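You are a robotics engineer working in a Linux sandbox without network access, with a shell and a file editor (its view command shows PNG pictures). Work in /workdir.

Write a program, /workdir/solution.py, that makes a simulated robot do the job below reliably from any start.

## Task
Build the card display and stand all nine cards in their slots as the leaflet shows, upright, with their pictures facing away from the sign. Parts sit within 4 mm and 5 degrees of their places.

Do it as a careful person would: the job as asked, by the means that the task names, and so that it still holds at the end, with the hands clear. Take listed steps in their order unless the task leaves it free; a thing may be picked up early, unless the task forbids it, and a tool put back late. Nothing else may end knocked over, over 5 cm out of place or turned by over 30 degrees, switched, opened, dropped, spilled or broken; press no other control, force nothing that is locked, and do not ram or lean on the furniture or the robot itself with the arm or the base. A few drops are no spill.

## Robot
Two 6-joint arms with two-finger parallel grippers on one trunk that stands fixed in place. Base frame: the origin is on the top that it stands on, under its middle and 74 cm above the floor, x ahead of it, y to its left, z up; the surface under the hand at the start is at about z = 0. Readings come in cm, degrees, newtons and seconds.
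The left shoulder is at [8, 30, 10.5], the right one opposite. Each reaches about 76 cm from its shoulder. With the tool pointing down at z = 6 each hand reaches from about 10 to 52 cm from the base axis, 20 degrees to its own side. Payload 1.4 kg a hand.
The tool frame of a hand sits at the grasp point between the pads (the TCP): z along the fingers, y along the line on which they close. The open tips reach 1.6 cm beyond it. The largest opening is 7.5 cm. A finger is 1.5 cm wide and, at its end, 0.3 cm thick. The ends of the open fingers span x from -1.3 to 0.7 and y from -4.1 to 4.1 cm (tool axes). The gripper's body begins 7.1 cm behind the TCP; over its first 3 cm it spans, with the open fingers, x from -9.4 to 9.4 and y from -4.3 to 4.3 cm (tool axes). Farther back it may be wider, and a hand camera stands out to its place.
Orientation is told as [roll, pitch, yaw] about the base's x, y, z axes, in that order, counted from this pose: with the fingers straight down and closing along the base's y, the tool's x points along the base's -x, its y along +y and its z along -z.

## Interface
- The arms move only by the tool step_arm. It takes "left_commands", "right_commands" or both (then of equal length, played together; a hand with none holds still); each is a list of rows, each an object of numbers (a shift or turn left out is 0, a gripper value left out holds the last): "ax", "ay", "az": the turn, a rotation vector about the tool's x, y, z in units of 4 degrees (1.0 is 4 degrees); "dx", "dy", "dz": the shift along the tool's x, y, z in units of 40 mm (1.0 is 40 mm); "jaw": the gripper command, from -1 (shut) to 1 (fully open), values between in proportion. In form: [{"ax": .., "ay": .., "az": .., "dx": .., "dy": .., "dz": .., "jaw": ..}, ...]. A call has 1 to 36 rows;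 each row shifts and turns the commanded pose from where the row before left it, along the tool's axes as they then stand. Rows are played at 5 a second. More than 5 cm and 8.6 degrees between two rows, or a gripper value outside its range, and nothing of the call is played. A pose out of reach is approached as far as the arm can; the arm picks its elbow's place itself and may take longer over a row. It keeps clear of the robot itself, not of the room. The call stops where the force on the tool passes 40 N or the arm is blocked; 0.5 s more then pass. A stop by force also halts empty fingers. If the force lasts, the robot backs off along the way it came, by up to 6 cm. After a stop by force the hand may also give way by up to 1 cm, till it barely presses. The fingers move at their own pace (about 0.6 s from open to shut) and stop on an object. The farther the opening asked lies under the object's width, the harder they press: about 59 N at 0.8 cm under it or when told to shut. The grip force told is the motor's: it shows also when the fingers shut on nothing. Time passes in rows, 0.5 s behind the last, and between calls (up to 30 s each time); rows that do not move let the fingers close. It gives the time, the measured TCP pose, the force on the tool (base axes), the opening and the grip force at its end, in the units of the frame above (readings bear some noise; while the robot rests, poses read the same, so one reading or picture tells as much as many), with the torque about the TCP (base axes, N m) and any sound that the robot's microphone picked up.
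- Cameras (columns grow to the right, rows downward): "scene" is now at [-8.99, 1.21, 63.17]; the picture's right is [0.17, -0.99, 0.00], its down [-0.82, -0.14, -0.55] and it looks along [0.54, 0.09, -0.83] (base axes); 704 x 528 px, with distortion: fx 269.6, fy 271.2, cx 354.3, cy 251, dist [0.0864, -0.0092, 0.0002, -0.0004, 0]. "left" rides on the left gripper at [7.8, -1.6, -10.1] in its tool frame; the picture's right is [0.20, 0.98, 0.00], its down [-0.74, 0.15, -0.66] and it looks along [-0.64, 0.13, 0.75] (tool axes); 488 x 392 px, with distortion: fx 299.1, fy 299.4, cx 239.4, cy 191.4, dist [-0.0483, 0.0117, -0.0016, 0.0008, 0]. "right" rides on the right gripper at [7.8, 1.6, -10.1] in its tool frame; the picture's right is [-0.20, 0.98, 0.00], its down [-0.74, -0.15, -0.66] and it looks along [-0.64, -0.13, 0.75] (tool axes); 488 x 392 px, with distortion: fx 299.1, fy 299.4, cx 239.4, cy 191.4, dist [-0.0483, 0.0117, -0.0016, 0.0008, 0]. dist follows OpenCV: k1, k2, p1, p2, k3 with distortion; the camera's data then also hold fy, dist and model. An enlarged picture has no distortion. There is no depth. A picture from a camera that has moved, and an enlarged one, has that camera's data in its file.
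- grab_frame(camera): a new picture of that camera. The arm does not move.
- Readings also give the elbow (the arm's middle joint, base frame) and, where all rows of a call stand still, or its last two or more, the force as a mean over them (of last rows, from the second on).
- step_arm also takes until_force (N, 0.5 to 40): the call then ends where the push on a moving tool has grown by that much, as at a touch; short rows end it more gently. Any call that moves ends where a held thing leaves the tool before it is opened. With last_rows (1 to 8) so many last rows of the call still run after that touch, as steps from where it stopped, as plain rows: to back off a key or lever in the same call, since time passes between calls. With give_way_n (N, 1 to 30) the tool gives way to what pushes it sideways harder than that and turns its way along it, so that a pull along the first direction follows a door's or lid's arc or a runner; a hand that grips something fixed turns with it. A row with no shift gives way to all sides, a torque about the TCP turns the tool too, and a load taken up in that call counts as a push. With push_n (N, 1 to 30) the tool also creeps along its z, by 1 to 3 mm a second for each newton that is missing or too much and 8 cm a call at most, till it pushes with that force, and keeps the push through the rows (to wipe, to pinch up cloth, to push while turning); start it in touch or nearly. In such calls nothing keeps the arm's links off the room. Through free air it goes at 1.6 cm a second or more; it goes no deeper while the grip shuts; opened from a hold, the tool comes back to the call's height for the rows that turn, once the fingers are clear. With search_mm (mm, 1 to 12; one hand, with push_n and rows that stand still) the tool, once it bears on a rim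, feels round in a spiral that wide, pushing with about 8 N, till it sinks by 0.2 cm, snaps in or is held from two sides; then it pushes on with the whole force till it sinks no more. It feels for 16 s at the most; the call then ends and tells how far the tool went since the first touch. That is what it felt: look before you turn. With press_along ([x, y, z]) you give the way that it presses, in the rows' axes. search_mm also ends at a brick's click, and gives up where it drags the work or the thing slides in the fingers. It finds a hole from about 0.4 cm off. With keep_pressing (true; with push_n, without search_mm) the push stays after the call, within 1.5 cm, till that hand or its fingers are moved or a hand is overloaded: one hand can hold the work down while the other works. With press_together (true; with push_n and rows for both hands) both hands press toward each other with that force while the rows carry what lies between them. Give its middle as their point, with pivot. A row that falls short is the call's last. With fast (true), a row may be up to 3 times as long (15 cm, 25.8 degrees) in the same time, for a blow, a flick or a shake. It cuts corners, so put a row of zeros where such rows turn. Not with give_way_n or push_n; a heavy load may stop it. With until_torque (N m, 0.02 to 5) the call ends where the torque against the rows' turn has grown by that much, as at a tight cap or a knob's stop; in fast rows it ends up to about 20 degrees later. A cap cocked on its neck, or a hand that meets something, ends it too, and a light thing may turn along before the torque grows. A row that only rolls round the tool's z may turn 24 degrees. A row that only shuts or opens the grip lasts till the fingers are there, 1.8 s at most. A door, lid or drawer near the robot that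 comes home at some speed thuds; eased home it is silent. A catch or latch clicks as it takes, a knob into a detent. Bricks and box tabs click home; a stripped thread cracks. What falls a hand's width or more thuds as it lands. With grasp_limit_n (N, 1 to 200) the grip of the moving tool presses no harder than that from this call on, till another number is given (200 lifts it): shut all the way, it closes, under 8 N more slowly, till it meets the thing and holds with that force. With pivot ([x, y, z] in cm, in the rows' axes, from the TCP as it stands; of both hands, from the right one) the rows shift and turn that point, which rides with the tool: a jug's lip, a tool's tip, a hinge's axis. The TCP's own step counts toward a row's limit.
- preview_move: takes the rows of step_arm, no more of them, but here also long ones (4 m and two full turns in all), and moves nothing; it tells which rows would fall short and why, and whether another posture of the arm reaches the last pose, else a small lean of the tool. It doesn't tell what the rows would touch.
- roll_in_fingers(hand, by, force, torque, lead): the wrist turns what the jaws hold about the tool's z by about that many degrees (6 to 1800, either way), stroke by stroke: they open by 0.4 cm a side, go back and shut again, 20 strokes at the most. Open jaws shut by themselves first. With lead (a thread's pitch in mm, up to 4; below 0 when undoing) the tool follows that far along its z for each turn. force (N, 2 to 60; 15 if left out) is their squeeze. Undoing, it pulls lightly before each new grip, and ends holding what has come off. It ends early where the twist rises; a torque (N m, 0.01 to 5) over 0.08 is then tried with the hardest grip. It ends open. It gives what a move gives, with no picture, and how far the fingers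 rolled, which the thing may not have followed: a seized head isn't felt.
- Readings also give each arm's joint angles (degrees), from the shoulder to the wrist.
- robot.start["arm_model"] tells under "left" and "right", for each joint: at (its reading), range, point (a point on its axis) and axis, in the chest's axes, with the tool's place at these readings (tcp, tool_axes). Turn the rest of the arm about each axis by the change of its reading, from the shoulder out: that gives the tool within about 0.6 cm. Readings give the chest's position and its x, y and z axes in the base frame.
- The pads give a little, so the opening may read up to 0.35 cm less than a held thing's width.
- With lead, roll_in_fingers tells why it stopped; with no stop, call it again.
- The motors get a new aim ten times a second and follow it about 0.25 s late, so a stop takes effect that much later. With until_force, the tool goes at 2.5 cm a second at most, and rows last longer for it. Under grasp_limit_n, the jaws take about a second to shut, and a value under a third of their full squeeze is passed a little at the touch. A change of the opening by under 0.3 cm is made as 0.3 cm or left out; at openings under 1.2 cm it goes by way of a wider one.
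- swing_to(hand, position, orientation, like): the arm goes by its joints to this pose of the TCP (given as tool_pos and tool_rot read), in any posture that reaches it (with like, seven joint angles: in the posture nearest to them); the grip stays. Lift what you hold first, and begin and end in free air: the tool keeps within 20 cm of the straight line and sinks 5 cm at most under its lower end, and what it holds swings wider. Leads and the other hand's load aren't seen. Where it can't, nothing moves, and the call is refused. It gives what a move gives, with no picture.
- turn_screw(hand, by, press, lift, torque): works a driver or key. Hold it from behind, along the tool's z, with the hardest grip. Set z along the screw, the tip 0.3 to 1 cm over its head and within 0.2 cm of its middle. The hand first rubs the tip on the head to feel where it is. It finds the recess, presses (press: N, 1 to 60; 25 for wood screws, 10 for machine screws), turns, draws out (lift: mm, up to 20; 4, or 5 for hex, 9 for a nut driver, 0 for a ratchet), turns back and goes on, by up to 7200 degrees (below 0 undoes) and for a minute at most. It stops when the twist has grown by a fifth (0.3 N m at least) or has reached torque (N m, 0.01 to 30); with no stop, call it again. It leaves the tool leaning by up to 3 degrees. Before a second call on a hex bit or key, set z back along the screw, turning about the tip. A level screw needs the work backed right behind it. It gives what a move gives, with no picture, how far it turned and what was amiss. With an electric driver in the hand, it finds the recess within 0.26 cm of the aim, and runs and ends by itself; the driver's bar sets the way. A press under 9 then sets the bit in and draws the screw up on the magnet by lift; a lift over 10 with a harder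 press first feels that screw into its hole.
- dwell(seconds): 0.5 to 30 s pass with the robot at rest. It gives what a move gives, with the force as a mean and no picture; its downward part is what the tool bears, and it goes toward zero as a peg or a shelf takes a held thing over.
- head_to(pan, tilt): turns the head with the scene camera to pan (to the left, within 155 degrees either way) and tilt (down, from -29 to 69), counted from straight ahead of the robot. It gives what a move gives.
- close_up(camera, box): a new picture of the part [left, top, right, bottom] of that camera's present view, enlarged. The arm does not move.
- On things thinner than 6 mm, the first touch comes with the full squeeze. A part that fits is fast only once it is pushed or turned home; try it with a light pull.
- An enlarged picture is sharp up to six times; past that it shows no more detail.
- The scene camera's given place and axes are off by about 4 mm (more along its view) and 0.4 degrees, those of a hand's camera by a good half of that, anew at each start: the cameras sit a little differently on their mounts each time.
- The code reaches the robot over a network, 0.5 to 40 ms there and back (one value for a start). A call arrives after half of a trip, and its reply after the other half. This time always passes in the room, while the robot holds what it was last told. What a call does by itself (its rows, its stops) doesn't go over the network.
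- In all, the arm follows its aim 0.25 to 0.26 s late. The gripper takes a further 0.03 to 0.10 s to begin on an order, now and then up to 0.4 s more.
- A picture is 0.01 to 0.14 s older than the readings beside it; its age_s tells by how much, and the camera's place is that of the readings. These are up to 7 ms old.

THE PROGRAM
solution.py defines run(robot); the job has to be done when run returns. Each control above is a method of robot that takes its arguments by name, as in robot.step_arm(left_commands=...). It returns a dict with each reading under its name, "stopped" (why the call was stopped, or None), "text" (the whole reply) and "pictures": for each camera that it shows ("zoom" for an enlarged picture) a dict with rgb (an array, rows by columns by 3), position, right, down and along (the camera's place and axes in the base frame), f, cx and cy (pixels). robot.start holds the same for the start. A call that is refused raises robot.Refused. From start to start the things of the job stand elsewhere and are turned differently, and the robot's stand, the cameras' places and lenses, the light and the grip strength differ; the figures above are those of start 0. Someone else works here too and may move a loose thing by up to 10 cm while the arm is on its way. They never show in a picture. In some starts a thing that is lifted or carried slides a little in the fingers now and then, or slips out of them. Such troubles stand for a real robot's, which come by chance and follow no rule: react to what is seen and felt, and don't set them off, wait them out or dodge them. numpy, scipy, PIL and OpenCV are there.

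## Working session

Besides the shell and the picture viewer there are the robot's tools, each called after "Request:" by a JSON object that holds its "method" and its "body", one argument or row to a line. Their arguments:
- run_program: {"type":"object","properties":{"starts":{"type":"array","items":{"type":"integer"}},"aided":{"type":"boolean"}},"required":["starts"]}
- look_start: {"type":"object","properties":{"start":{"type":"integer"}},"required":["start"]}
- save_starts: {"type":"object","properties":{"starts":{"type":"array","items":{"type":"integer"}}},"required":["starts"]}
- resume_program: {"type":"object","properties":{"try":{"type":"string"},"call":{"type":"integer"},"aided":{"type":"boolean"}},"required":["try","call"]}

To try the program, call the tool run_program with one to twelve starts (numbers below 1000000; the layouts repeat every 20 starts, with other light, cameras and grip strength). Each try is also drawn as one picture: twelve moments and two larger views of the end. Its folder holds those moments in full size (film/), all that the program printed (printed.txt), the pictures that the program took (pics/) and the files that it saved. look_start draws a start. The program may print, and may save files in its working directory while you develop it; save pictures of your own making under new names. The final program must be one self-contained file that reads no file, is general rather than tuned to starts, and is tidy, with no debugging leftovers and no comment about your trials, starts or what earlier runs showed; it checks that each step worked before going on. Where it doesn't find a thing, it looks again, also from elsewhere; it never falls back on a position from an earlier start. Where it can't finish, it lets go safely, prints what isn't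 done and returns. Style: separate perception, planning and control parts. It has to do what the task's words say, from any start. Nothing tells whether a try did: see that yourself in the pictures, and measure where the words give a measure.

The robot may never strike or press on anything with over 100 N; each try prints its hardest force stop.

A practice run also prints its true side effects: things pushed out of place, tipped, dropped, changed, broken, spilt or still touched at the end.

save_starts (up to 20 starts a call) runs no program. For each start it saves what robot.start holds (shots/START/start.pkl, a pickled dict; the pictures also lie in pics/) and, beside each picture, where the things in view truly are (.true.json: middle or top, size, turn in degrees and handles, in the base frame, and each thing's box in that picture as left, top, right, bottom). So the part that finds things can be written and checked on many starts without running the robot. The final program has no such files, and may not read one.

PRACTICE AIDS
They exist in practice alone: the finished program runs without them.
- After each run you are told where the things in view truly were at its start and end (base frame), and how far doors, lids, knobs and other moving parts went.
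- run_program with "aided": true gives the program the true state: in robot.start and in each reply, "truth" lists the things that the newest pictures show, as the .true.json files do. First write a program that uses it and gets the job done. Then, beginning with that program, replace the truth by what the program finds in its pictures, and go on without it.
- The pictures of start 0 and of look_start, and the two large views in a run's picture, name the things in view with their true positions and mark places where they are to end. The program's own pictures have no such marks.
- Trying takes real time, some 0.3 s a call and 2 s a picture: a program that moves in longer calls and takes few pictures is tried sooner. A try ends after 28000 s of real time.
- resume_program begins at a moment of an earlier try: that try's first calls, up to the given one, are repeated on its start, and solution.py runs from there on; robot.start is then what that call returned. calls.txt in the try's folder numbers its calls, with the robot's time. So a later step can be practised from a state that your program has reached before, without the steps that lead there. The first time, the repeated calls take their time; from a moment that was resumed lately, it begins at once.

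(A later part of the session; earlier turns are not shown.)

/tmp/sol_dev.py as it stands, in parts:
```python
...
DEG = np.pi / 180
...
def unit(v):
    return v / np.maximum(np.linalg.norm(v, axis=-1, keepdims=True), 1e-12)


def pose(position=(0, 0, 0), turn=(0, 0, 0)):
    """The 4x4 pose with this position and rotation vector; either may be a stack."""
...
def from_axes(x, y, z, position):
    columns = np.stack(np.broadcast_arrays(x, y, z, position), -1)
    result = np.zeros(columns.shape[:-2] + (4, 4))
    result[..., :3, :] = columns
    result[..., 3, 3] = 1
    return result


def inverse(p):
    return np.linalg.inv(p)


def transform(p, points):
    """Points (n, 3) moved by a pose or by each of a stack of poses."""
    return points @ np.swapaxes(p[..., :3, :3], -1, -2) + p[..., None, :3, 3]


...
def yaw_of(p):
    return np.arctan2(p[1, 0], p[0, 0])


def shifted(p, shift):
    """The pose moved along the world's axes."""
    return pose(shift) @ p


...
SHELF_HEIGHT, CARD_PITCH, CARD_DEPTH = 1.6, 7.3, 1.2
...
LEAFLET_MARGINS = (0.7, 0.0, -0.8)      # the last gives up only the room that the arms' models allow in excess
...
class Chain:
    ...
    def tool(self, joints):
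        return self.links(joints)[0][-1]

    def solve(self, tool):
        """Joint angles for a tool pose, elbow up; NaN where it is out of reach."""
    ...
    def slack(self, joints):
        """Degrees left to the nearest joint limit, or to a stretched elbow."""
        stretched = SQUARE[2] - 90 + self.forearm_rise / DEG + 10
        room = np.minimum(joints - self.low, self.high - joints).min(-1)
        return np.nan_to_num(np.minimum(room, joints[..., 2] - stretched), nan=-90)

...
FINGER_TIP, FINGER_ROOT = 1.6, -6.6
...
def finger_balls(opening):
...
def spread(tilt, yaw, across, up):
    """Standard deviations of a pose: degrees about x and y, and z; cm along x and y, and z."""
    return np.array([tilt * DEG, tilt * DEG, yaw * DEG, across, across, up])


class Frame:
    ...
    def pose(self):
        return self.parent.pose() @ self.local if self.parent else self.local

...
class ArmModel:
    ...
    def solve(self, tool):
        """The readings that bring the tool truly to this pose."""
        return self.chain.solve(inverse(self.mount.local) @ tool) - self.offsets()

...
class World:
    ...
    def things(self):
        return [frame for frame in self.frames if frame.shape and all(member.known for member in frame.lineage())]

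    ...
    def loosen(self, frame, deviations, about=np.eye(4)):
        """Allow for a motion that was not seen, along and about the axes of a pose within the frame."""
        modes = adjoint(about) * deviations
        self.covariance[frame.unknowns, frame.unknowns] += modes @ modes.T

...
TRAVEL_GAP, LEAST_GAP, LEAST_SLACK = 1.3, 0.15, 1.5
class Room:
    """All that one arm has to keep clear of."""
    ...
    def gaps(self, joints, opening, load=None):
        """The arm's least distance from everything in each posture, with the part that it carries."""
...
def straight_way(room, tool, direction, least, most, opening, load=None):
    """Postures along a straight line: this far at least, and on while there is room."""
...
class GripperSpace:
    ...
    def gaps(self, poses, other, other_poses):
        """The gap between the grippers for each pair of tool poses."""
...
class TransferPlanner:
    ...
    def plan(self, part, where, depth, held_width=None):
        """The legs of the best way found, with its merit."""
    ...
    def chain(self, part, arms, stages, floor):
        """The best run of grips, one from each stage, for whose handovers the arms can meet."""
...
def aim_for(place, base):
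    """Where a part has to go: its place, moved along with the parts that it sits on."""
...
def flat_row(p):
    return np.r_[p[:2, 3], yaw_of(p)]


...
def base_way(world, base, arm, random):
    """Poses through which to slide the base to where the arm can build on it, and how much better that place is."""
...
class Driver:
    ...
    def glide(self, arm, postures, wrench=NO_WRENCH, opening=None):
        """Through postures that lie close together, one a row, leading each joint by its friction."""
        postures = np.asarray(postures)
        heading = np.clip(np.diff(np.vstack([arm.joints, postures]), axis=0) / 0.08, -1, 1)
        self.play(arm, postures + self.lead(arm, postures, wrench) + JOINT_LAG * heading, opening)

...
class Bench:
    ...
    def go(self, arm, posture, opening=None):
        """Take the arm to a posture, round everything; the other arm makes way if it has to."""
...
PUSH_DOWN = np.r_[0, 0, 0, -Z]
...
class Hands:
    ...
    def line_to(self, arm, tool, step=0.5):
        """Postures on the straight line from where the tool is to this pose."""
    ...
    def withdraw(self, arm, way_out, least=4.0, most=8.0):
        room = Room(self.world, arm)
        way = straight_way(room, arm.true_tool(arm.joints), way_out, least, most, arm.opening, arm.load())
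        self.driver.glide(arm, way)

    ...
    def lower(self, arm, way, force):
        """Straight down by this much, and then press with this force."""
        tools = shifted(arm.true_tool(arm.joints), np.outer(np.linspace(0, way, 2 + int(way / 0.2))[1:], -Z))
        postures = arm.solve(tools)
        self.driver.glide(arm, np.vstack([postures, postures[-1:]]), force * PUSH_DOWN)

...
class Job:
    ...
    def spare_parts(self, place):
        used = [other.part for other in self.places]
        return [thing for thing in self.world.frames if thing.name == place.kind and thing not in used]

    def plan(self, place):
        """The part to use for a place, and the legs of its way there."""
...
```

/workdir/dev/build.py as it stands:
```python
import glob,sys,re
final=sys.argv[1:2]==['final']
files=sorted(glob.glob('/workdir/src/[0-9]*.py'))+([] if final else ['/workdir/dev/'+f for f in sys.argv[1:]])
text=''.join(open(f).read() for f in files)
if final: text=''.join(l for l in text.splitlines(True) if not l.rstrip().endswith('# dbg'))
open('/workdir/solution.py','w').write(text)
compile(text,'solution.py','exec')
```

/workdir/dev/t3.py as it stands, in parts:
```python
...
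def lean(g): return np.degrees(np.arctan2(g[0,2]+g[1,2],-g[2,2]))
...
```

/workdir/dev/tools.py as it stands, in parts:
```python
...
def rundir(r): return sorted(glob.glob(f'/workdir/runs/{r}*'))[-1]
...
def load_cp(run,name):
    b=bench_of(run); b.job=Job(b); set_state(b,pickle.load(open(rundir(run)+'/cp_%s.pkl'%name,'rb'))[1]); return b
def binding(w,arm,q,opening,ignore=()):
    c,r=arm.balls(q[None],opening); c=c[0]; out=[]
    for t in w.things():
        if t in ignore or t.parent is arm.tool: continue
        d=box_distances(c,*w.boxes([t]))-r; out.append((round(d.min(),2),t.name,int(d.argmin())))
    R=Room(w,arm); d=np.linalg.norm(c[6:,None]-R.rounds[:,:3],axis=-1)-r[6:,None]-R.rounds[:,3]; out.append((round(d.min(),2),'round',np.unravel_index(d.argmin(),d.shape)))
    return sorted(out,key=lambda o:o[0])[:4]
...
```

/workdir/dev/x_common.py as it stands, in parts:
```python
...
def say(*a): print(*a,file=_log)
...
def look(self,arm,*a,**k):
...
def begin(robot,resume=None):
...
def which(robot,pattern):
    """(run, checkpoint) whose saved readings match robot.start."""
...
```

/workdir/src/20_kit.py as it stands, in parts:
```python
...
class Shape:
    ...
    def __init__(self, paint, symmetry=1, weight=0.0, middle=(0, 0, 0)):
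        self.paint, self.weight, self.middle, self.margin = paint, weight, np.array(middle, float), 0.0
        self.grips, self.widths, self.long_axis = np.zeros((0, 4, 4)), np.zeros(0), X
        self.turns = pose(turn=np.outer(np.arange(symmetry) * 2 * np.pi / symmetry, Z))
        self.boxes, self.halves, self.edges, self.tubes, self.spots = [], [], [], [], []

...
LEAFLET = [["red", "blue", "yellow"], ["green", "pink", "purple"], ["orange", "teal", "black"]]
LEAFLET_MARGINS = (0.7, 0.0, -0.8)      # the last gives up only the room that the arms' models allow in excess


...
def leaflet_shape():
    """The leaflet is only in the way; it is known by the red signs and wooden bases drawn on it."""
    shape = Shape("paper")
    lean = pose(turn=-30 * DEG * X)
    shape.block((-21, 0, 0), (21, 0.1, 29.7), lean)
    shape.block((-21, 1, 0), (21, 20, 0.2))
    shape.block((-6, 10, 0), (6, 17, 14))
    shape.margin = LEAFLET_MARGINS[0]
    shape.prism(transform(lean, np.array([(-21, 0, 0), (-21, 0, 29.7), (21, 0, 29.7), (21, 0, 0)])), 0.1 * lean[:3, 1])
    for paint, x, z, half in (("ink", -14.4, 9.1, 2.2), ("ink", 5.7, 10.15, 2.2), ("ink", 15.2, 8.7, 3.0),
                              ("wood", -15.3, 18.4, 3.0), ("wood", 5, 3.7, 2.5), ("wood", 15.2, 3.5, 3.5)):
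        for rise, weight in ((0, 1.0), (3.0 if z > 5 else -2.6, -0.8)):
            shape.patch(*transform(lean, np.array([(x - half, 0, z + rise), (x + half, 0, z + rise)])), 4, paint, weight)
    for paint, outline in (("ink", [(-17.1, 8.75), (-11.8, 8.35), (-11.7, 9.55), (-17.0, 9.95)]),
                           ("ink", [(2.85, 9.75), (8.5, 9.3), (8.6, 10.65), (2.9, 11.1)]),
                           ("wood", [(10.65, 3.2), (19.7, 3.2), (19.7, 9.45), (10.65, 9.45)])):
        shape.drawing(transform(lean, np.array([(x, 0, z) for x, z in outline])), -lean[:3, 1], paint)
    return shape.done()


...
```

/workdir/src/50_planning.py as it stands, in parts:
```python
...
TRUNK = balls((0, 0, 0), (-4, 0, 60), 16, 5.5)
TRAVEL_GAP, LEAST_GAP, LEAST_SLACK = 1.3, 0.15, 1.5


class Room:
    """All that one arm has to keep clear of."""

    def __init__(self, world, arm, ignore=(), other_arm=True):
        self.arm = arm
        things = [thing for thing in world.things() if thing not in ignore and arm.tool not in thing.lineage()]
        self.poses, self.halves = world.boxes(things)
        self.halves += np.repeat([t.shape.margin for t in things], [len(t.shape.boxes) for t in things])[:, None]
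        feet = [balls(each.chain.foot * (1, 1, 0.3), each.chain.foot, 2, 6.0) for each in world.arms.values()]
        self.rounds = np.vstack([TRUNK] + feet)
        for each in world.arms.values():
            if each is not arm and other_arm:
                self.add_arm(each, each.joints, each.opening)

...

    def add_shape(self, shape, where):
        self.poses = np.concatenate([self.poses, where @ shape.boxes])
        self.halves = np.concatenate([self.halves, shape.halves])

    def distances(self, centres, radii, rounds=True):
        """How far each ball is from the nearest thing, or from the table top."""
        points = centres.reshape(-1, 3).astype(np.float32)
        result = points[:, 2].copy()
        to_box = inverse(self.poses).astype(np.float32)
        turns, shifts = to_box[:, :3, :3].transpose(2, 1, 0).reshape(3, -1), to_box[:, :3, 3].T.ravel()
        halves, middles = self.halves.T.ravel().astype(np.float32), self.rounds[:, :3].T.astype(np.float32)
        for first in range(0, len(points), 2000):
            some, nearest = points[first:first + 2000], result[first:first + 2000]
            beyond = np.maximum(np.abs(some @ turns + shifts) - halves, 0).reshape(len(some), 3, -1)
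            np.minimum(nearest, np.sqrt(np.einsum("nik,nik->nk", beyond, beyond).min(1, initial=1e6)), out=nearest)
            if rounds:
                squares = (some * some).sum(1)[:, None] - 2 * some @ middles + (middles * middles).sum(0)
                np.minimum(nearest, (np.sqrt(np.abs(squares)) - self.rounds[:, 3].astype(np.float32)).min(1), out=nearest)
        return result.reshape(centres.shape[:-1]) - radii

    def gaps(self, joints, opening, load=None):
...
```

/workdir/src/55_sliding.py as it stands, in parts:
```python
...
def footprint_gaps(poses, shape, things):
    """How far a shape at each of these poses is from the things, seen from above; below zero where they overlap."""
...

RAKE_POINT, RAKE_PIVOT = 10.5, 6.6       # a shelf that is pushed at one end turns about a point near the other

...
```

```bash
cd /workdir/dev; ls ../runs/022_start0/; cat > t21.py <<'E'
from tools import *
def world_of(s):
    run='022_start%d'%s; name=os.path.basename(glob.glob(rundir(run)+'/cp_*')[0])[3:-4]
    b=load_cp(run,name); return b
if __name__=='__main__':
  for s in map(int,sys.argv[1:]):
    b=world_of(s); w=b.world; R=b.right; rnd=np.random.default_rng(0)
    b.base.local=base_way(w,b.base,R,rnd)[0][-1]
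    b.leaflet.shape.margin=0
    for k in (0,1): b.shelves[k].known=False
    f=b.shelves[2]; print('layout',s,'leaf',flat_row(b.leaflet.local)/[1,1,DEG],'shelf',flat_row(f.pose())/[1,1,DEG])
    end,face=np.sign(transform(inverse(f.pose()),R.chain.foot[None])[0,:2])
    for x,y,z in ((12,0,1.5),(7,0,1.5),(11.5,-3.3,1.2)):
        p=transform(f.pose(),np.array([(end*x,face*y,z)]))[0]; n=60000
        T=pose(p,np.c_[rnd.uniform(-1.3,1.3,(n,2)),np.zeros(n)])@pose(turn=np.outer(rnd.uniform(-np.pi,np.pi,n),Z))@from_axes(-X,Y,-Z,FINGER_TIP*Z)
        q=R.solve(T); ok=R.chain.slack(q)>3; T,q=T[ok],q[ok]
        g=Room(w,R,[f],other_arm=False).gaps(q,0.0); gl=Room(w,R,[t for t in w.things() if t is not b.leaflet],other_arm=False).gaps(q,0.0)
        good=g>.15; zl=T[:,:3,2]@f.pose()[:3,:3]*[-end,-face,1]; across=np.degrees(np.arctan2(zl[:,1],-zl[:,2])); lean=np.degrees(np.arccos(-zl[:,2]))
        print('  ',(x,y),len(q),good.sum(),'max gap %.1f'%g.max(), *(['across %.0f..%.0f lean %.0f..%.0f'%(across[good].min(),across[good].max(),lean[good].min(),lean[good].max()),'q',q[good][np.argmin(lean[good])]] if good.any() else [binding(w,R,q[g.argmax()],0,[f])[:2]]))
E
time python3 t21.py 0 1 2 3 7 8 9
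```

```text
calls.txt
cp_cal.pkl
film
film.png
log.txt
looks
pics
printed.txt
solution.py
start.pkl
layout 0 leaf [ 48.44 -45.86 129.73] shelf [  76.91  -36.51 -126.82]
   (12, 0) 8845 741 max gap 1.2 across 37..74 lean 37..74 q [  -6.78   59.22   52.06   34.21  104.77 -114.19]
   (7, 0) 7602 839 max gap 1.2 across 37..74 lean 39..74 q [  -4.45   62.64   46.04   33.37   99.13 -111.17]
   (11.5, -3.3) 6580 85 max gap 0.5 across 57..71 lean 57..71 q [ -6.45  60.71  62.79   1.2  109.33 -89.32]
layout 1 leaf [ 56.44 -46.56 128.48] shelf [  75.18  -34.03 -137.71]
   (12, 0) 11691 2291 max gap 1.3 across 13..74 lean 20..74 q [  -6.54   63.22   33.24   62.01   96.46 -104.11]
   (7, 0) 10321 2573 max gap 1.3 across 13..74 lean 24..74 q [  -5.74   62.71   35.5    54.26   87.81 -112.29]
   (11.5, -3.3) 9975 1439 max gap 0.7 across 23..72 lean 29..72 q [ -8.2   59.88  44.09  44.45  96.22 -98.42]
layout 2 leaf [ 41.23 -39.1  145.15] shelf [  73.67  -34.99 -139.69]
   (12, 0) 11717 1858 max gap 1.2 across 23..74 lean 26..75 q [  -6.67   52.63   56.97   45.07   98.96 -102.71]
   (7, 0) 10273 1692 max gap 1.2 across 24..74 lean 29..74 q [  -2.68   60.34   44.63   48.12  102.03 -110.63]
   (11.5, -3.3) 10057 674 max gap 0.6 across 36..71 lean 38..71 q [  -7.37   51.02   68.36   24.7   103.72 -112.84]
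layout 3 leaf [ 49.66 -45.17 145.08] shelf [  73.67  -34.36 -130.02]
   (12, 0) 10564 2864 max gap 1.3 across 10..74 lean 21..74 q [-19.84  66.17  28.5   65.17  83.98 113.93]
   (7, 0) 9392 3063 max gap 1.3 across 4..74 lean 27..74 q [-14.41  66.02  30.98  56.45  88.86 109.57]
   (11.5, -3.3) 8600 1875 max gap 0.7 across 17..72 lean 29..72 q [-19.21  67.45  29.38  55.16  89.12 109.09]
layout 7 leaf [ 49.85 -42.96 133.67] shelf [  73.92  -38.88 -135.08]
   (12, 0) 10246 201 max gap 0.7 across 45..74 lean 45..74 q [  -5.77   50.9    73.83   15.53  112.7  -107.97]
   (7, 0) 8890 343 max gap 1.0 across 43..74 lean 44..74 q [  -2.69   57.39   61.13   22.52  111.75 -112.24]
   (11.5, -3.3) 8329 0 max gap -0.8 [(np.float64(-0.42), 'green tray', 18), (np.float64(-0.24), 'leaflet', 4)]
layout 8 leaf [ 48.89 -43.84 126.2 ] shelf [  70.63  -36.67 -134.54]
   (12, 0) 10932 223 max gap 0.6 across 39..73 lean 46..73 q [ -12.73   40.86   90.98    5.8    86.11 -114.8 ]
   (7, 0) 9629 263 max gap 1.0 across 44..72 lean 44..72 q [  -1.72   54.49   66.72   22.8   112.54 -110.6 ]
   (11.5, -3.3) 9027 0 max gap -0.9 [(np.float64(-0.86), 'green tray', 18), (np.float64(-0.33), 'leaflet', 6)]
layout 9 leaf [ 47.3  -44.62 133.86] shelf [  74.29  -38.21 -144.16]
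   (12, 0) 12324 2573 max gap 1.3 across 16..74 lean 21..74 q [  -8.39   51.67   55.28   48.81   96.94 -112.65]
   (7, 0) 10791 2372 max gap 1.3 across 15..74 lean 25..74 q [  -4.57   58.71   44.13   49.01   98.44 -110.3 ]
   (11.5, -3.3) 10686 1325 max gap 0.6 across 26..71 lean 32..72 q [  -6.2    55.94   54.79   39.31  111.47 -111.99]
real	0m34.895s
user	0m43.791s
sys	0m4.058s
```

```bash
cd /workdir/dev; cat > x_drag.py <<'E'


def touch_way(b,f,x,dist,rnd):
    w,R=b.world,b.right
    end,face=np.sign(transform(inverse(f.pose()),R.chain.foot[None])[0,:2]); fingers=finger_balls(0.0)
    p=transform(f.pose(),np.array([(end*x,face*-0.9,SHELF_HEIGHT)]))[0]; n=60000
    T=pose(p,np.c_[rnd.uniform(-1.1,1.1,(n,2)),np.zeros(n)])@pose(turn=np.outer(rnd.uniform(-np.pi,np.pi,n),Z))@from_axes(-X,Y,-Z,FINGER_TIP*Z)
    T=T[R.chain.slack(R.solve(T))>6][:3000]
    low=(transform(T,fingers[:,:3])[...,2]-fingers[:,3]).min(1); T=shifted(T,np.outer(p[2]-low,Z))
    d=face*f.pose()[:3,1]*dist; room=Room(w,R,[f],other_arm=False)
    g=np.min([room.gaps(np.nan_to_num(R.solve(shifted(T,s))),0.0) for s in (0*d,d,2*Z)],0)
    k=np.argmax(np.minimum(g,.8)-T[:,2,2]); say('gap',g[k],T[k][:3,2],R.solve(T[k]))
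    return T[k],d
def run(robot):
    b=begin(robot,which(robot,'022*')); h=b.job.hands; R=b.right; b.leaflet.shape.margin=0
    for f,x,force in ((b.shelves[0],9,3.0),(b.shelves[1],9,6.0)):
        T,d=touch_way(b,f,x,2.5,b.random)
        way=straight_way(Room(b.world,R,other_arm=False),T,Z,2,6,0.0)
        b.go(R,way[-1],0.0); b.look(R)
        b.driver.glide(R,h.line_to(R,shifted(T,.4*Z))); h.lower(R,.4,force); say('down',(R.tool.pose()-T)[:3,3],LAST['right_contact_force'])
        b.driver.glide(R,h.line_to(R,shifted(T,d),.25),force*PUSH_DOWN+np.r_[0,0,0,unit(d)*force*.6]); say('drag',(R.tool.pose()-T)[:3,3],d,LAST['right_contact_force'])
        h.withdraw(R,Z); before=f.pose(); b.world.loosen(f,spread(0,5,1.2,0)); b.look(R); say('moved',(f.pose()-before)[:3,3],(yaw_of(f.pose())-yaw_of(before))/DEG)
E
python3 build.py x_common.py x_drag.py
```

```text
(no output)
```

Request:
{"method": "resume_program", "body": {
  "try": "022_start8",
  "call": 58
}}

```text
start 8: the program ran to its end; ended at 220 s after 15 calls; force stops 0; side effects: none; picture: runs/032_start8/film.png
truly, at the start (base frame, cm): display base middle [43.1, -10.7, 2.5], turned 129.0 degrees; stepped side middle [22.6, 22.3, 6.2], turned 135.0 degrees; sign post middle [10.3, 9.4, 10.5], turned 135.0 degrees; stepped side middle [19.7, 25.1, 6.2], turned 135.0 degrees; sign post middle [10.5, 15.6, 10.5], turned 135.0 degrees; display sign middle [58.7, -24.0, 2.8], turned -135.0 degrees; card shelf middle [72.3, -37.5, 1.3], turned -135.0 degrees; red tree card middle [24.7, 15.1, 5.0], turned 135.0 degrees; blue star card middle [29.1, 7.0, 5.0], turned 135.0 degrees; yellow bauble card middle [17.1, 7.5, 5.0], turned 135.0 degrees; card shelf middle [67.7, -32.9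, 1.3], turned -135.0 degrees; green heart card middle [36.7, 14.6, 5.0], turned 135.0 degrees; pink snowman card middle [28.6, 18.9, 5.0], turned 135.0 degrees; purple wreath card middle [32.9, 10.8, 5.0], turned 135.0 degrees; card shelf middle [63.0, -28.2, 1.3], turned -135.0 degrees; orange gift card middle [25.2, 3.2, 5.0], turned 135.0 degrees
truly, at the end (base frame, cm): display base middle [43.1, -10.7, 2.5], turned 129.0 degrees; stepped side middle [22.6, 22.3, 6.2], turned 135.0 degrees; sign post middle [10.3, 9.4, 10.5], turned 135.0 degrees; stepped side middle [19.7, 25.1, 6.2], turned 135.0 degrees; sign post middle [10.5, 15.6, 10.5], turned 135.0 degrees; display sign middle [58.7, -24.0, 2.8], turned -135.0 degrees; card shelf middle [72.3, -37.5, 1.3], turned -135.0 degrees; red tree card middle [24.7, 15.1, 5.0], turned 135.0 degrees; blue star card middle [29.1, 7.0, 5.0], turned 135.0 degrees; yellow bauble card middle [17.1, 7.5, 5.0], turned 135.0 degrees; card shelf middle [67.1, -32.3, 1.3], turned -139.0 degrees; green heart card middle [36.7, 14.6, 5.0], turned 135.0 degrees; pink snowman card middle [28.6, 18.9, 5.0], turned 135.0 degrees; purple wreath card middle [32.9, 10.8, 5.0], turned 135.0 degrees; card shelf middle [62.8, -27.9, 1.3], turned -140.0 degrees; orange gift card middle [25.2, 3.2, 5.0], turned 135.0 degrees
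```

```bash
cd /workdir; cat runs/032_start8/log.txt
```

```text
resume (np.float64(0.020000000000003126), ('022_start8', 'cal'))
gap 1.0854386329650882 [ 0.34  0.03 -0.94] [-12.49  38.99  77.35  47.59  83.97 106.5 ]
  [60] look right z1.0 green tray 472/0.91
down [-0.31 -0.09 -0.15] [-0.9, 0.0, 2.9]
drag [-1.84  1.6  -0.25] [-1.78  1.75 -0.  ] [3.1, -1.9, 3.0]
  [65] look right z1.0 base 46/0.87 green tray 456/0.95
moved [-0.25  0.28 -0.  ] -4.863944613699501
gap 0.8478840827941898 [ 0.49 -0.07 -0.87] [  -5.46   42.9    74.34   35.76   90.61 -100.93]
  [68] look right z1.0 green tray 481/0.89
down [-0.77  0.26 -0.25] [-2.1, 0.6, 5.2]
drag [-1.98  1.73 -0.35] [-1.78  1.76 -0.  ] [3.6, -2.9, 7.5]
  [73] look right z1.0 green tray 513/0.92
moved [-0.54  0.55 -0.  ] -4.502727688749925
```

```bash
cd /workdir; python3 - <<'E'
s=open('src/55_sliding.py').read()
i=s.index('RAKE_POINT, RAKE_PIVOT')
s=s[:i]+'''def fingertip_poses(arm, point, random, tries=40000):
    """Tool poses within reach, leaning every way, whose shut fingers just touch a level surface at this point."""
    tools = (pose(point, np.c_[random.uniform(-1.1, 1.1, (tries, 2)), np.zeros(tries)])
             @ pose(turn=np.outer(random.uniform(-np.pi, np.pi, tries), Z)) @ from_axes(-X, Y, -Z, FINGER_TIP * Z))
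    tools = tools[arm.chain.slack(arm.solve(tools)) > 5][:2500]
    corners = transform(tools, np.array([(x, y, FINGER_TIP) for x in (-0.7, 0.7) for y in (-0.3, 0.3)]))
    return shifted(tools, point - corners[np.arange(len(tools)), corners[..., 2].argmin(1)])


RAKE_POINT, RAKE_PIVOT = 8.8, 7.2       # a shelf that is pulled near one end turns about a point towards the other


def rake_stroke(world, arm, part, random):
    """Tool poses in which a fingertip, caught in a shelf's card slot, swings the near end closer; and where it ends."""
    now = part.pose()
    end, face = np.sign(transform(inverse(now), arm.chain.foot[None])[0, :2])
    pivot, slot = transform(now, np.array([(-end * RAKE_PIVOT, 0, 0), (end * RAKE_POINT, 0, SHELF_HEIGHT)]))
    swings = pose(pivot, np.outer(np.arange(0, 31, 1.0) * DEG * end * face, Z)) @ pose(-pivot)
    loose = [thing for thing in world.things() if thing.shape.weight and thing is not part]
    free = footprint_gaps(swings @ now @ pose(1.4 * face * Y), part.shape, loose) > 1.6
    swings, towards = swings[:int(np.cumprod(free).sum())], face * now[:3, 1]
    if len(swings) < 7:
        return None, None
    shifts = np.vstack([-0.5 * towards, transform(swings, slot[None])[:, 0] - slot + 0.3 * towards])
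    tools, room = fingertip_poses(arm, slot, random), Room(world, arm, [part], other_arm=False)
    slack, gaps = np.full(len(tools), 15.0), np.full(len(tools), 1.0)
    for shift in np.vstack([shifts[::6], shifts[-1], shifts[[0, -1]] + 2.5 * Z]):
        postures = arm.solve(shifted(tools, shift))
        slack = np.minimum(slack, arm.chain.slack(postures))
        fine = (slack > 2) & (gaps > LEAST_GAP)
        gaps[fine] = np.minimum(gaps[fine], room.gaps(postures[fine], 0.0))
    fine = (slack > 2) & (gaps > LEAST_GAP)
    if not fine.any():
        return None, None
    merits = 3 * tools[fine, :3, 2] @ towards - tools[fine, 2, 2] - 0.3 / gaps[fine] - 3 / slack[fine]
    say('rake',fine.sum(),'gap %.2f slack %.1f'%tuple(v[fine][merits.argmax()] for v in (gaps,slack)),'swing',len(swings),tools[fine][merits.argmax()][:3,2])  # dbg
    return shifted(tools[fine][merits.argmax()], shifts), swings[-1] @ now
'''
open('src/55_sliding.py','w').write(s)
E
cd dev; cat > t19.py <<'E'
from t21 import *
for s in map(int,sys.argv[1:]):
    b=world_of(s); w=b.world; R=b.right; rnd=np.random.default_rng(0); base=b.base; leaf=b.leaflet; j=b.job
    base.local=base_way(w,base,R,rnd)[0][-1]; st=j.steps; tp=j.planner
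    for pl,f in zip(st[0],b.sides): f.parent,f.local,pl.part=base,pl.local,f
    print('layout',s)
    for k in range(3):
        f=b.shelves[k]; pl=st[1+k][0]
        for it in range(3):
            out=[]
            for m in LEAFLET_MARGINS:
                leaf.shape.margin=m
                mm,legs=tp.plan(f,aim_for(pl,base),pl.depth); out.append('%5.2f/%d'%(mm,len(legs or [])))
                if mm>-3: break
            print(' ',k,it,*out)
            if mm>-3: break
            for m in LEAFLET_MARGINS:
                leaf.shape.margin=m
                way,to=rake_stroke(w,R,f,rnd)
                if way is not None: print('   margin',m); break
            if way is None: print('   no rake'); break
            f.local=inverse(f.parent.pose())@to
        f.parent,f.local=base,pl.local; pl.part=f
E
time python3 t19.py 0 1 2 7 8 9 | tr '\n' ';' | sed 's/layout/\nlayout/g; s/  */ /g'
```

```text
layout 0; 0 0 -inf/0 -inf/0 -4.91/1; no rake; 1 0 -inf/0 -inf/0 -inf/0;rake 193 gap 0.69 slack 15.0 swing 20 [ 0.55 -0. -0.84]; margin 0.7; 1 1 -7.29/3 -2.69/1; 2 0 -inf/0 -inf/0 -inf/0;rake 21 gap 0.59 slack 15.0 swing 31 [ 0.68 -0.27 -0.68]; margin 0.0; 2 1 -inf/0 -3.10/1 -2.20/1;
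layout 1; 0 0 -1.79/1; 1 0 -2.73/1; 2 0 -inf/0 -inf/0 -inf/0;rake 269 gap 0.92 slack 13.1 swing 31 [ 0.65 0.23 -0.73]; margin 0.7; 2 1 -1.64/1;
layout 2; 0 0 -2.90/1; 1 0 -inf/0 -inf/0 -2.68/1; 2 0 -inf/0 -inf/0 -inf/0;rake 12 gap 0.33 slack 15.0 swing 31 [ 0.68 -0.29 -0.67]; margin 0.7; 2 1 -2.90/1;
layout 7; 0 0 -inf/0 -inf/0 -3.13/1; no rake; 1 0 -inf/0 -inf/0 -inf/0;rake 109 gap 0.73 slack 15.0 swing 20 [ 0.66 -0.09 -0.75]; margin 0.7; 1 1 -inf/0 -2.70/1; 2 0 -inf/0 -inf/0 -inf/0;rake 28 gap 0.50 slack 15.0 swing 31 [ 0.68 -0.22 -0.7 ]; margin -0.8; 2 1 -inf/0 -3.19/1 -2.37/1;
layout 8; 0 0 -inf/0 -inf/0 -5.86/3; no rake; 1 0 -inf/0 -inf/0 -inf/0;rake 113 gap 0.39 slack 15.0 swing 20 [ 0.61 0.3 -0.73]; margin 0.7; 1 1 -7.03/3 -4.32/1 -2.11/1; 2 0 -inf/0 -inf/0 -inf/0;rake 26 gap 0.37 slack 15.0 swing 31 [ 0.8 0.05 -0.6 ]; margin -0.8; 2 1 -inf/0 -3.12/1 -2.02/1;
layout 9; 0 0 -1.80/1; 1 0 -inf/0 -2.80/1; 2 0 -inf/0 -inf/0 -inf/0;rake 160 gap 0.51 slack 15.0 swing 31 [ 0.71 0.07 -0.7 ]; margin 0.7; 2 1 -1.89/1;
real	0m23.958s
user	0m42.731s
sys	0m0.495s
```

```bash
cd /workdir; python3 - <<'E'
import re
def sub(f,a,b,n=1):
    s=open(f).read(); assert a in s,(f,a); open(f,'w').write(s.replace(a,b) if n==0 else s.replace(a,b,n))
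K='src/20_kit.py'; P='src/50_planning.py'
sub(K,"self.paint, self.weight, self.middle, self.margin = paint, weight, np.array(middle, float), 0.0","self.paint, self.weight, self.middle = paint, weight, np.array(middle, float)")
sub(K,"LEAFLET_MARGINS = (0.7, 0.0, -0.8)      # the last gives up only the room that the arms' models allow in excess\n","")
sub(K,"    shape.margin = LEAFLET_MARGINS[0]\n","")
sub(P,"""TRAVEL_GAP, LEAST_GAP, LEAST_SLACK = 1.3, 0.15, 1.5
""","""TRAVEL_GAP, LEAST_GAP, LEAST_SLACK = 1.3, 0.15, 1.5

# Gaps to the leaflet, and what they count as. It is known less exactly than the rest, so more room is
# kept where there is some; where there is none, the room that the arms' models allow in excess is given up.
LEAFLET_GAPS = (-20.0, -0.8, 0.1, 0.9, 2.0, 200.0), (-19.0, 0.13, 0.25, 0.55, 1.3, 199.0)
""")
sub(P,"""        self.halves += np.repeat([t.shape.margin for t in things], [len(t.shape.boxes) for t in things])[:, None]
""","""        self.of_leaflet = np.repeat([t.name == "leaflet" for t in things], [len(t.shape.boxes) for t in things]) > 0
""")
sub(P,"""    def add_shape(self, shape, where):
        self.poses = np.concatenate([self.poses, where @ shape.boxes])
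        self.halves = np.concatenate([self.halves, shape.halves])

""","")
sub(P,"""        result = points[:, 2].copy()
""","""        result, to_leaflet = points[:, 2].copy(), np.zeros(len(points), np.float32)
""")
sub(P,"""            np.minimum(nearest, np.sqrt(np.einsum("nik,nik->nk", beyond, beyond).min(1, initial=1e6)), out=nearest)
""","""            squares = np.einsum("nik,nik->nk", beyond, beyond)
            to_leaflet[first:first + 2000] = np.sqrt(squares[:, self.of_leaflet].min(1, initial=1e4))
            squares[:, self.of_leaflet] = 1e4
            np.minimum(nearest, np.sqrt(squares.min(1, initial=1e4)), out=nearest)
""")
sub(P,"""        return result.reshape(centres.shape[:-1]) - radii
""","""        gaps, leaflet_gaps = (each.reshape(centres.shape[:-1]) - radii for each in (result, to_leaflet))
        return np.minimum(gaps, np.interp(leaflet_gaps, *LEAFLET_GAPS))
""")
E
cd dev; cat > t19.py <<'E'
from t21 import *
for s in map(int,sys.argv[1:]):
    b=world_of(s); w=b.world; R=b.right; rnd=np.random.default_rng(0); base=b.base; leaf=b.leaflet; j=b.job
    base.local=base_way(w,base,R,rnd)[0][-1]; tp=j.planner; out=[]
    for step in j.steps:
      for pl in sorted(step,key=lambda p:-np.linalg.norm((base.pose()@p.local)[:3,3]-R.chain.foot)):
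        parts=sorted(j.spare_parts(pl),key=lambda p:np.linalg.norm(p.pose()[:3,3]-R.chain.foot))[:1 if pl.kind=='shelf' else 2]
        for it in range(3):
            mm,legs,f=max([(*tp.plan(f,aim_for(pl,base),pl.depth),f) for f in parts],key=lambda o:o[0]); out.append('%s %.1f%s'%(pl.name.split()[0][:5],mm,''.join(l.arm.hand[0] for l in legs or [])))
            if mm>-3 or pl.kind!='shelf': break
            way,to=rake_stroke(w,R,f,rnd)
            if way is None: out.append('NORAKE'); break
            f.local=inverse(f.parent.pose())@to
        f.parent,f.local=base,pl.local; pl.part=f
    print('layout',s,' | '.join(out))
E
time python3 t19.py 0 1 2 3 4 5 6 7 8 9 | grep layout
```

```text
layout 0 right -2.6r | left -2.3lr | front -5.9r | NORAKE | middl -inf | middl -2.8r | back -inf | back -3.1r | back -2.1r | right -0.8r | left -0.8r | sign -4.0rlr | yello -0.8r | blue -1.1r | red -0.9r | purpl -1.9r | pink -2.7lr | green -2.9lr | black -2.3r | teal -2.0r | orang -2.0r
layout 1 right -2.8lr | left -2.9lr | front -1.8r | middl -2.7r | back -inf | back -1.6r | right -0.8r | left -0.8r | sign -4.0rlr | yello -0.7r | blue -1.2r | red -0.8r | purpl -1.1r | pink -1.1r | green -2.4lr | black -2.2r | teal -1.9r | orang -2.2r
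layout 2 right -2.2r | left -2.3lr | front -1.8r | middl -3.5r | middl -1.6r | back -inf | back -2.0r | right -0.8r | left -0.8r | sign -4.0rlr | yello -0.8r | blue -0.9r | red -0.8r | purpl -1.2r | pink -2.0r | green -2.6lr | black -2.2r | teal -1.9r | orang -1.6r
layout 3 right -2.5lr | left -2.8lr | front -1.8r | middl -3.1r | middl -1.6r | back -inf | back -1.8r | right -0.8r | left -0.8r | sign -4.0rlr | yello -0.8r | blue -1.6r | red -1.0r | purpl -3.1lr | pink -3.2lr | green -2.3lr | black -2.3r | teal -2.1r | orang -2.1r
layout 4 right -2.7lr | left -3.0lr | front -1.8r | middl -1.6r | back -6.6rlr | back -1.7r | right -0.8r | left -0.9r | sign -4.0rlr | yello -0.7r | blue -0.9r | red -0.8r | purpl -0.9r | pink -1.1r | green -2.4lr | black -2.1r | teal -1.9r | orang -2.0r
layout 5 right -2.6lr | left -2.8r | front -1.8r | middl -2.0r | back -inf | back -1.6r | right -0.8r | left -0.8r | sign -4.0rlr | yello -0.7r | blue -1.1r | red -0.8r | purpl -1.5r | pink -2.9lr | green -2.4lr | black -2.3r | teal -2.0r | orang -1.6r
layout 6 right -2.7lr | left -3.0lr | front -1.8r | middl -3.4r | middl -1.6r | back -inf | back -1.8r | right -0.8r | left -0.8r | sign -4.0rlr | yello -0.8r | blue -1.1r | red -0.8r | purpl -2.6r | pink -2.9lr | green -2.3lr | black -2.5r | teal -2.1r | orang -1.7r
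layout 7 right -3.0lr | left -2.6r | front -6.0r | NORAKE | middl -inf | middl -2.8r | back -inf | back -3.0r | back -2.0r | right -0.8r | left -0.8r | sign -4.0rlr | yello -0.8r | blue -1.0r | red -0.9r | purpl -2.8lr | pink -2.2r | green -3.0lr | black -3.3r | teal -2.0r | orang -2.2r
layout 8 right -2.6r | left -2.2lr | front -6.8rlr | NORAKE | middl -inf | middl -3.0r | NORAKE | back -inf | back -3.1r | back -2.0r | right -0.9r | left -0.8r | sign -4.0rlr | yello -0.8r | blue -1.1r | red -1.0r | purpl -3.2lr | pink -3.4lr | green -3.4lr | black -5.8rlr | teal -2.1r | orang -2.3r
layout 9 right -2.3r | left -2.3lr | front -1.8r | middl -2.9r | back -inf | back -1.9r | right -0.8r | left -0.8r | sign -4.0rlr | yello -0.8r | blue -1.3r | red -0.9r | purpl -1.9r | pink -2.8lr | green -3.2lr | black -2.2r | teal -1.9r | orang -2.2r
real	1m22.805s
user	2m23.850s
sys	0m0.684s
```

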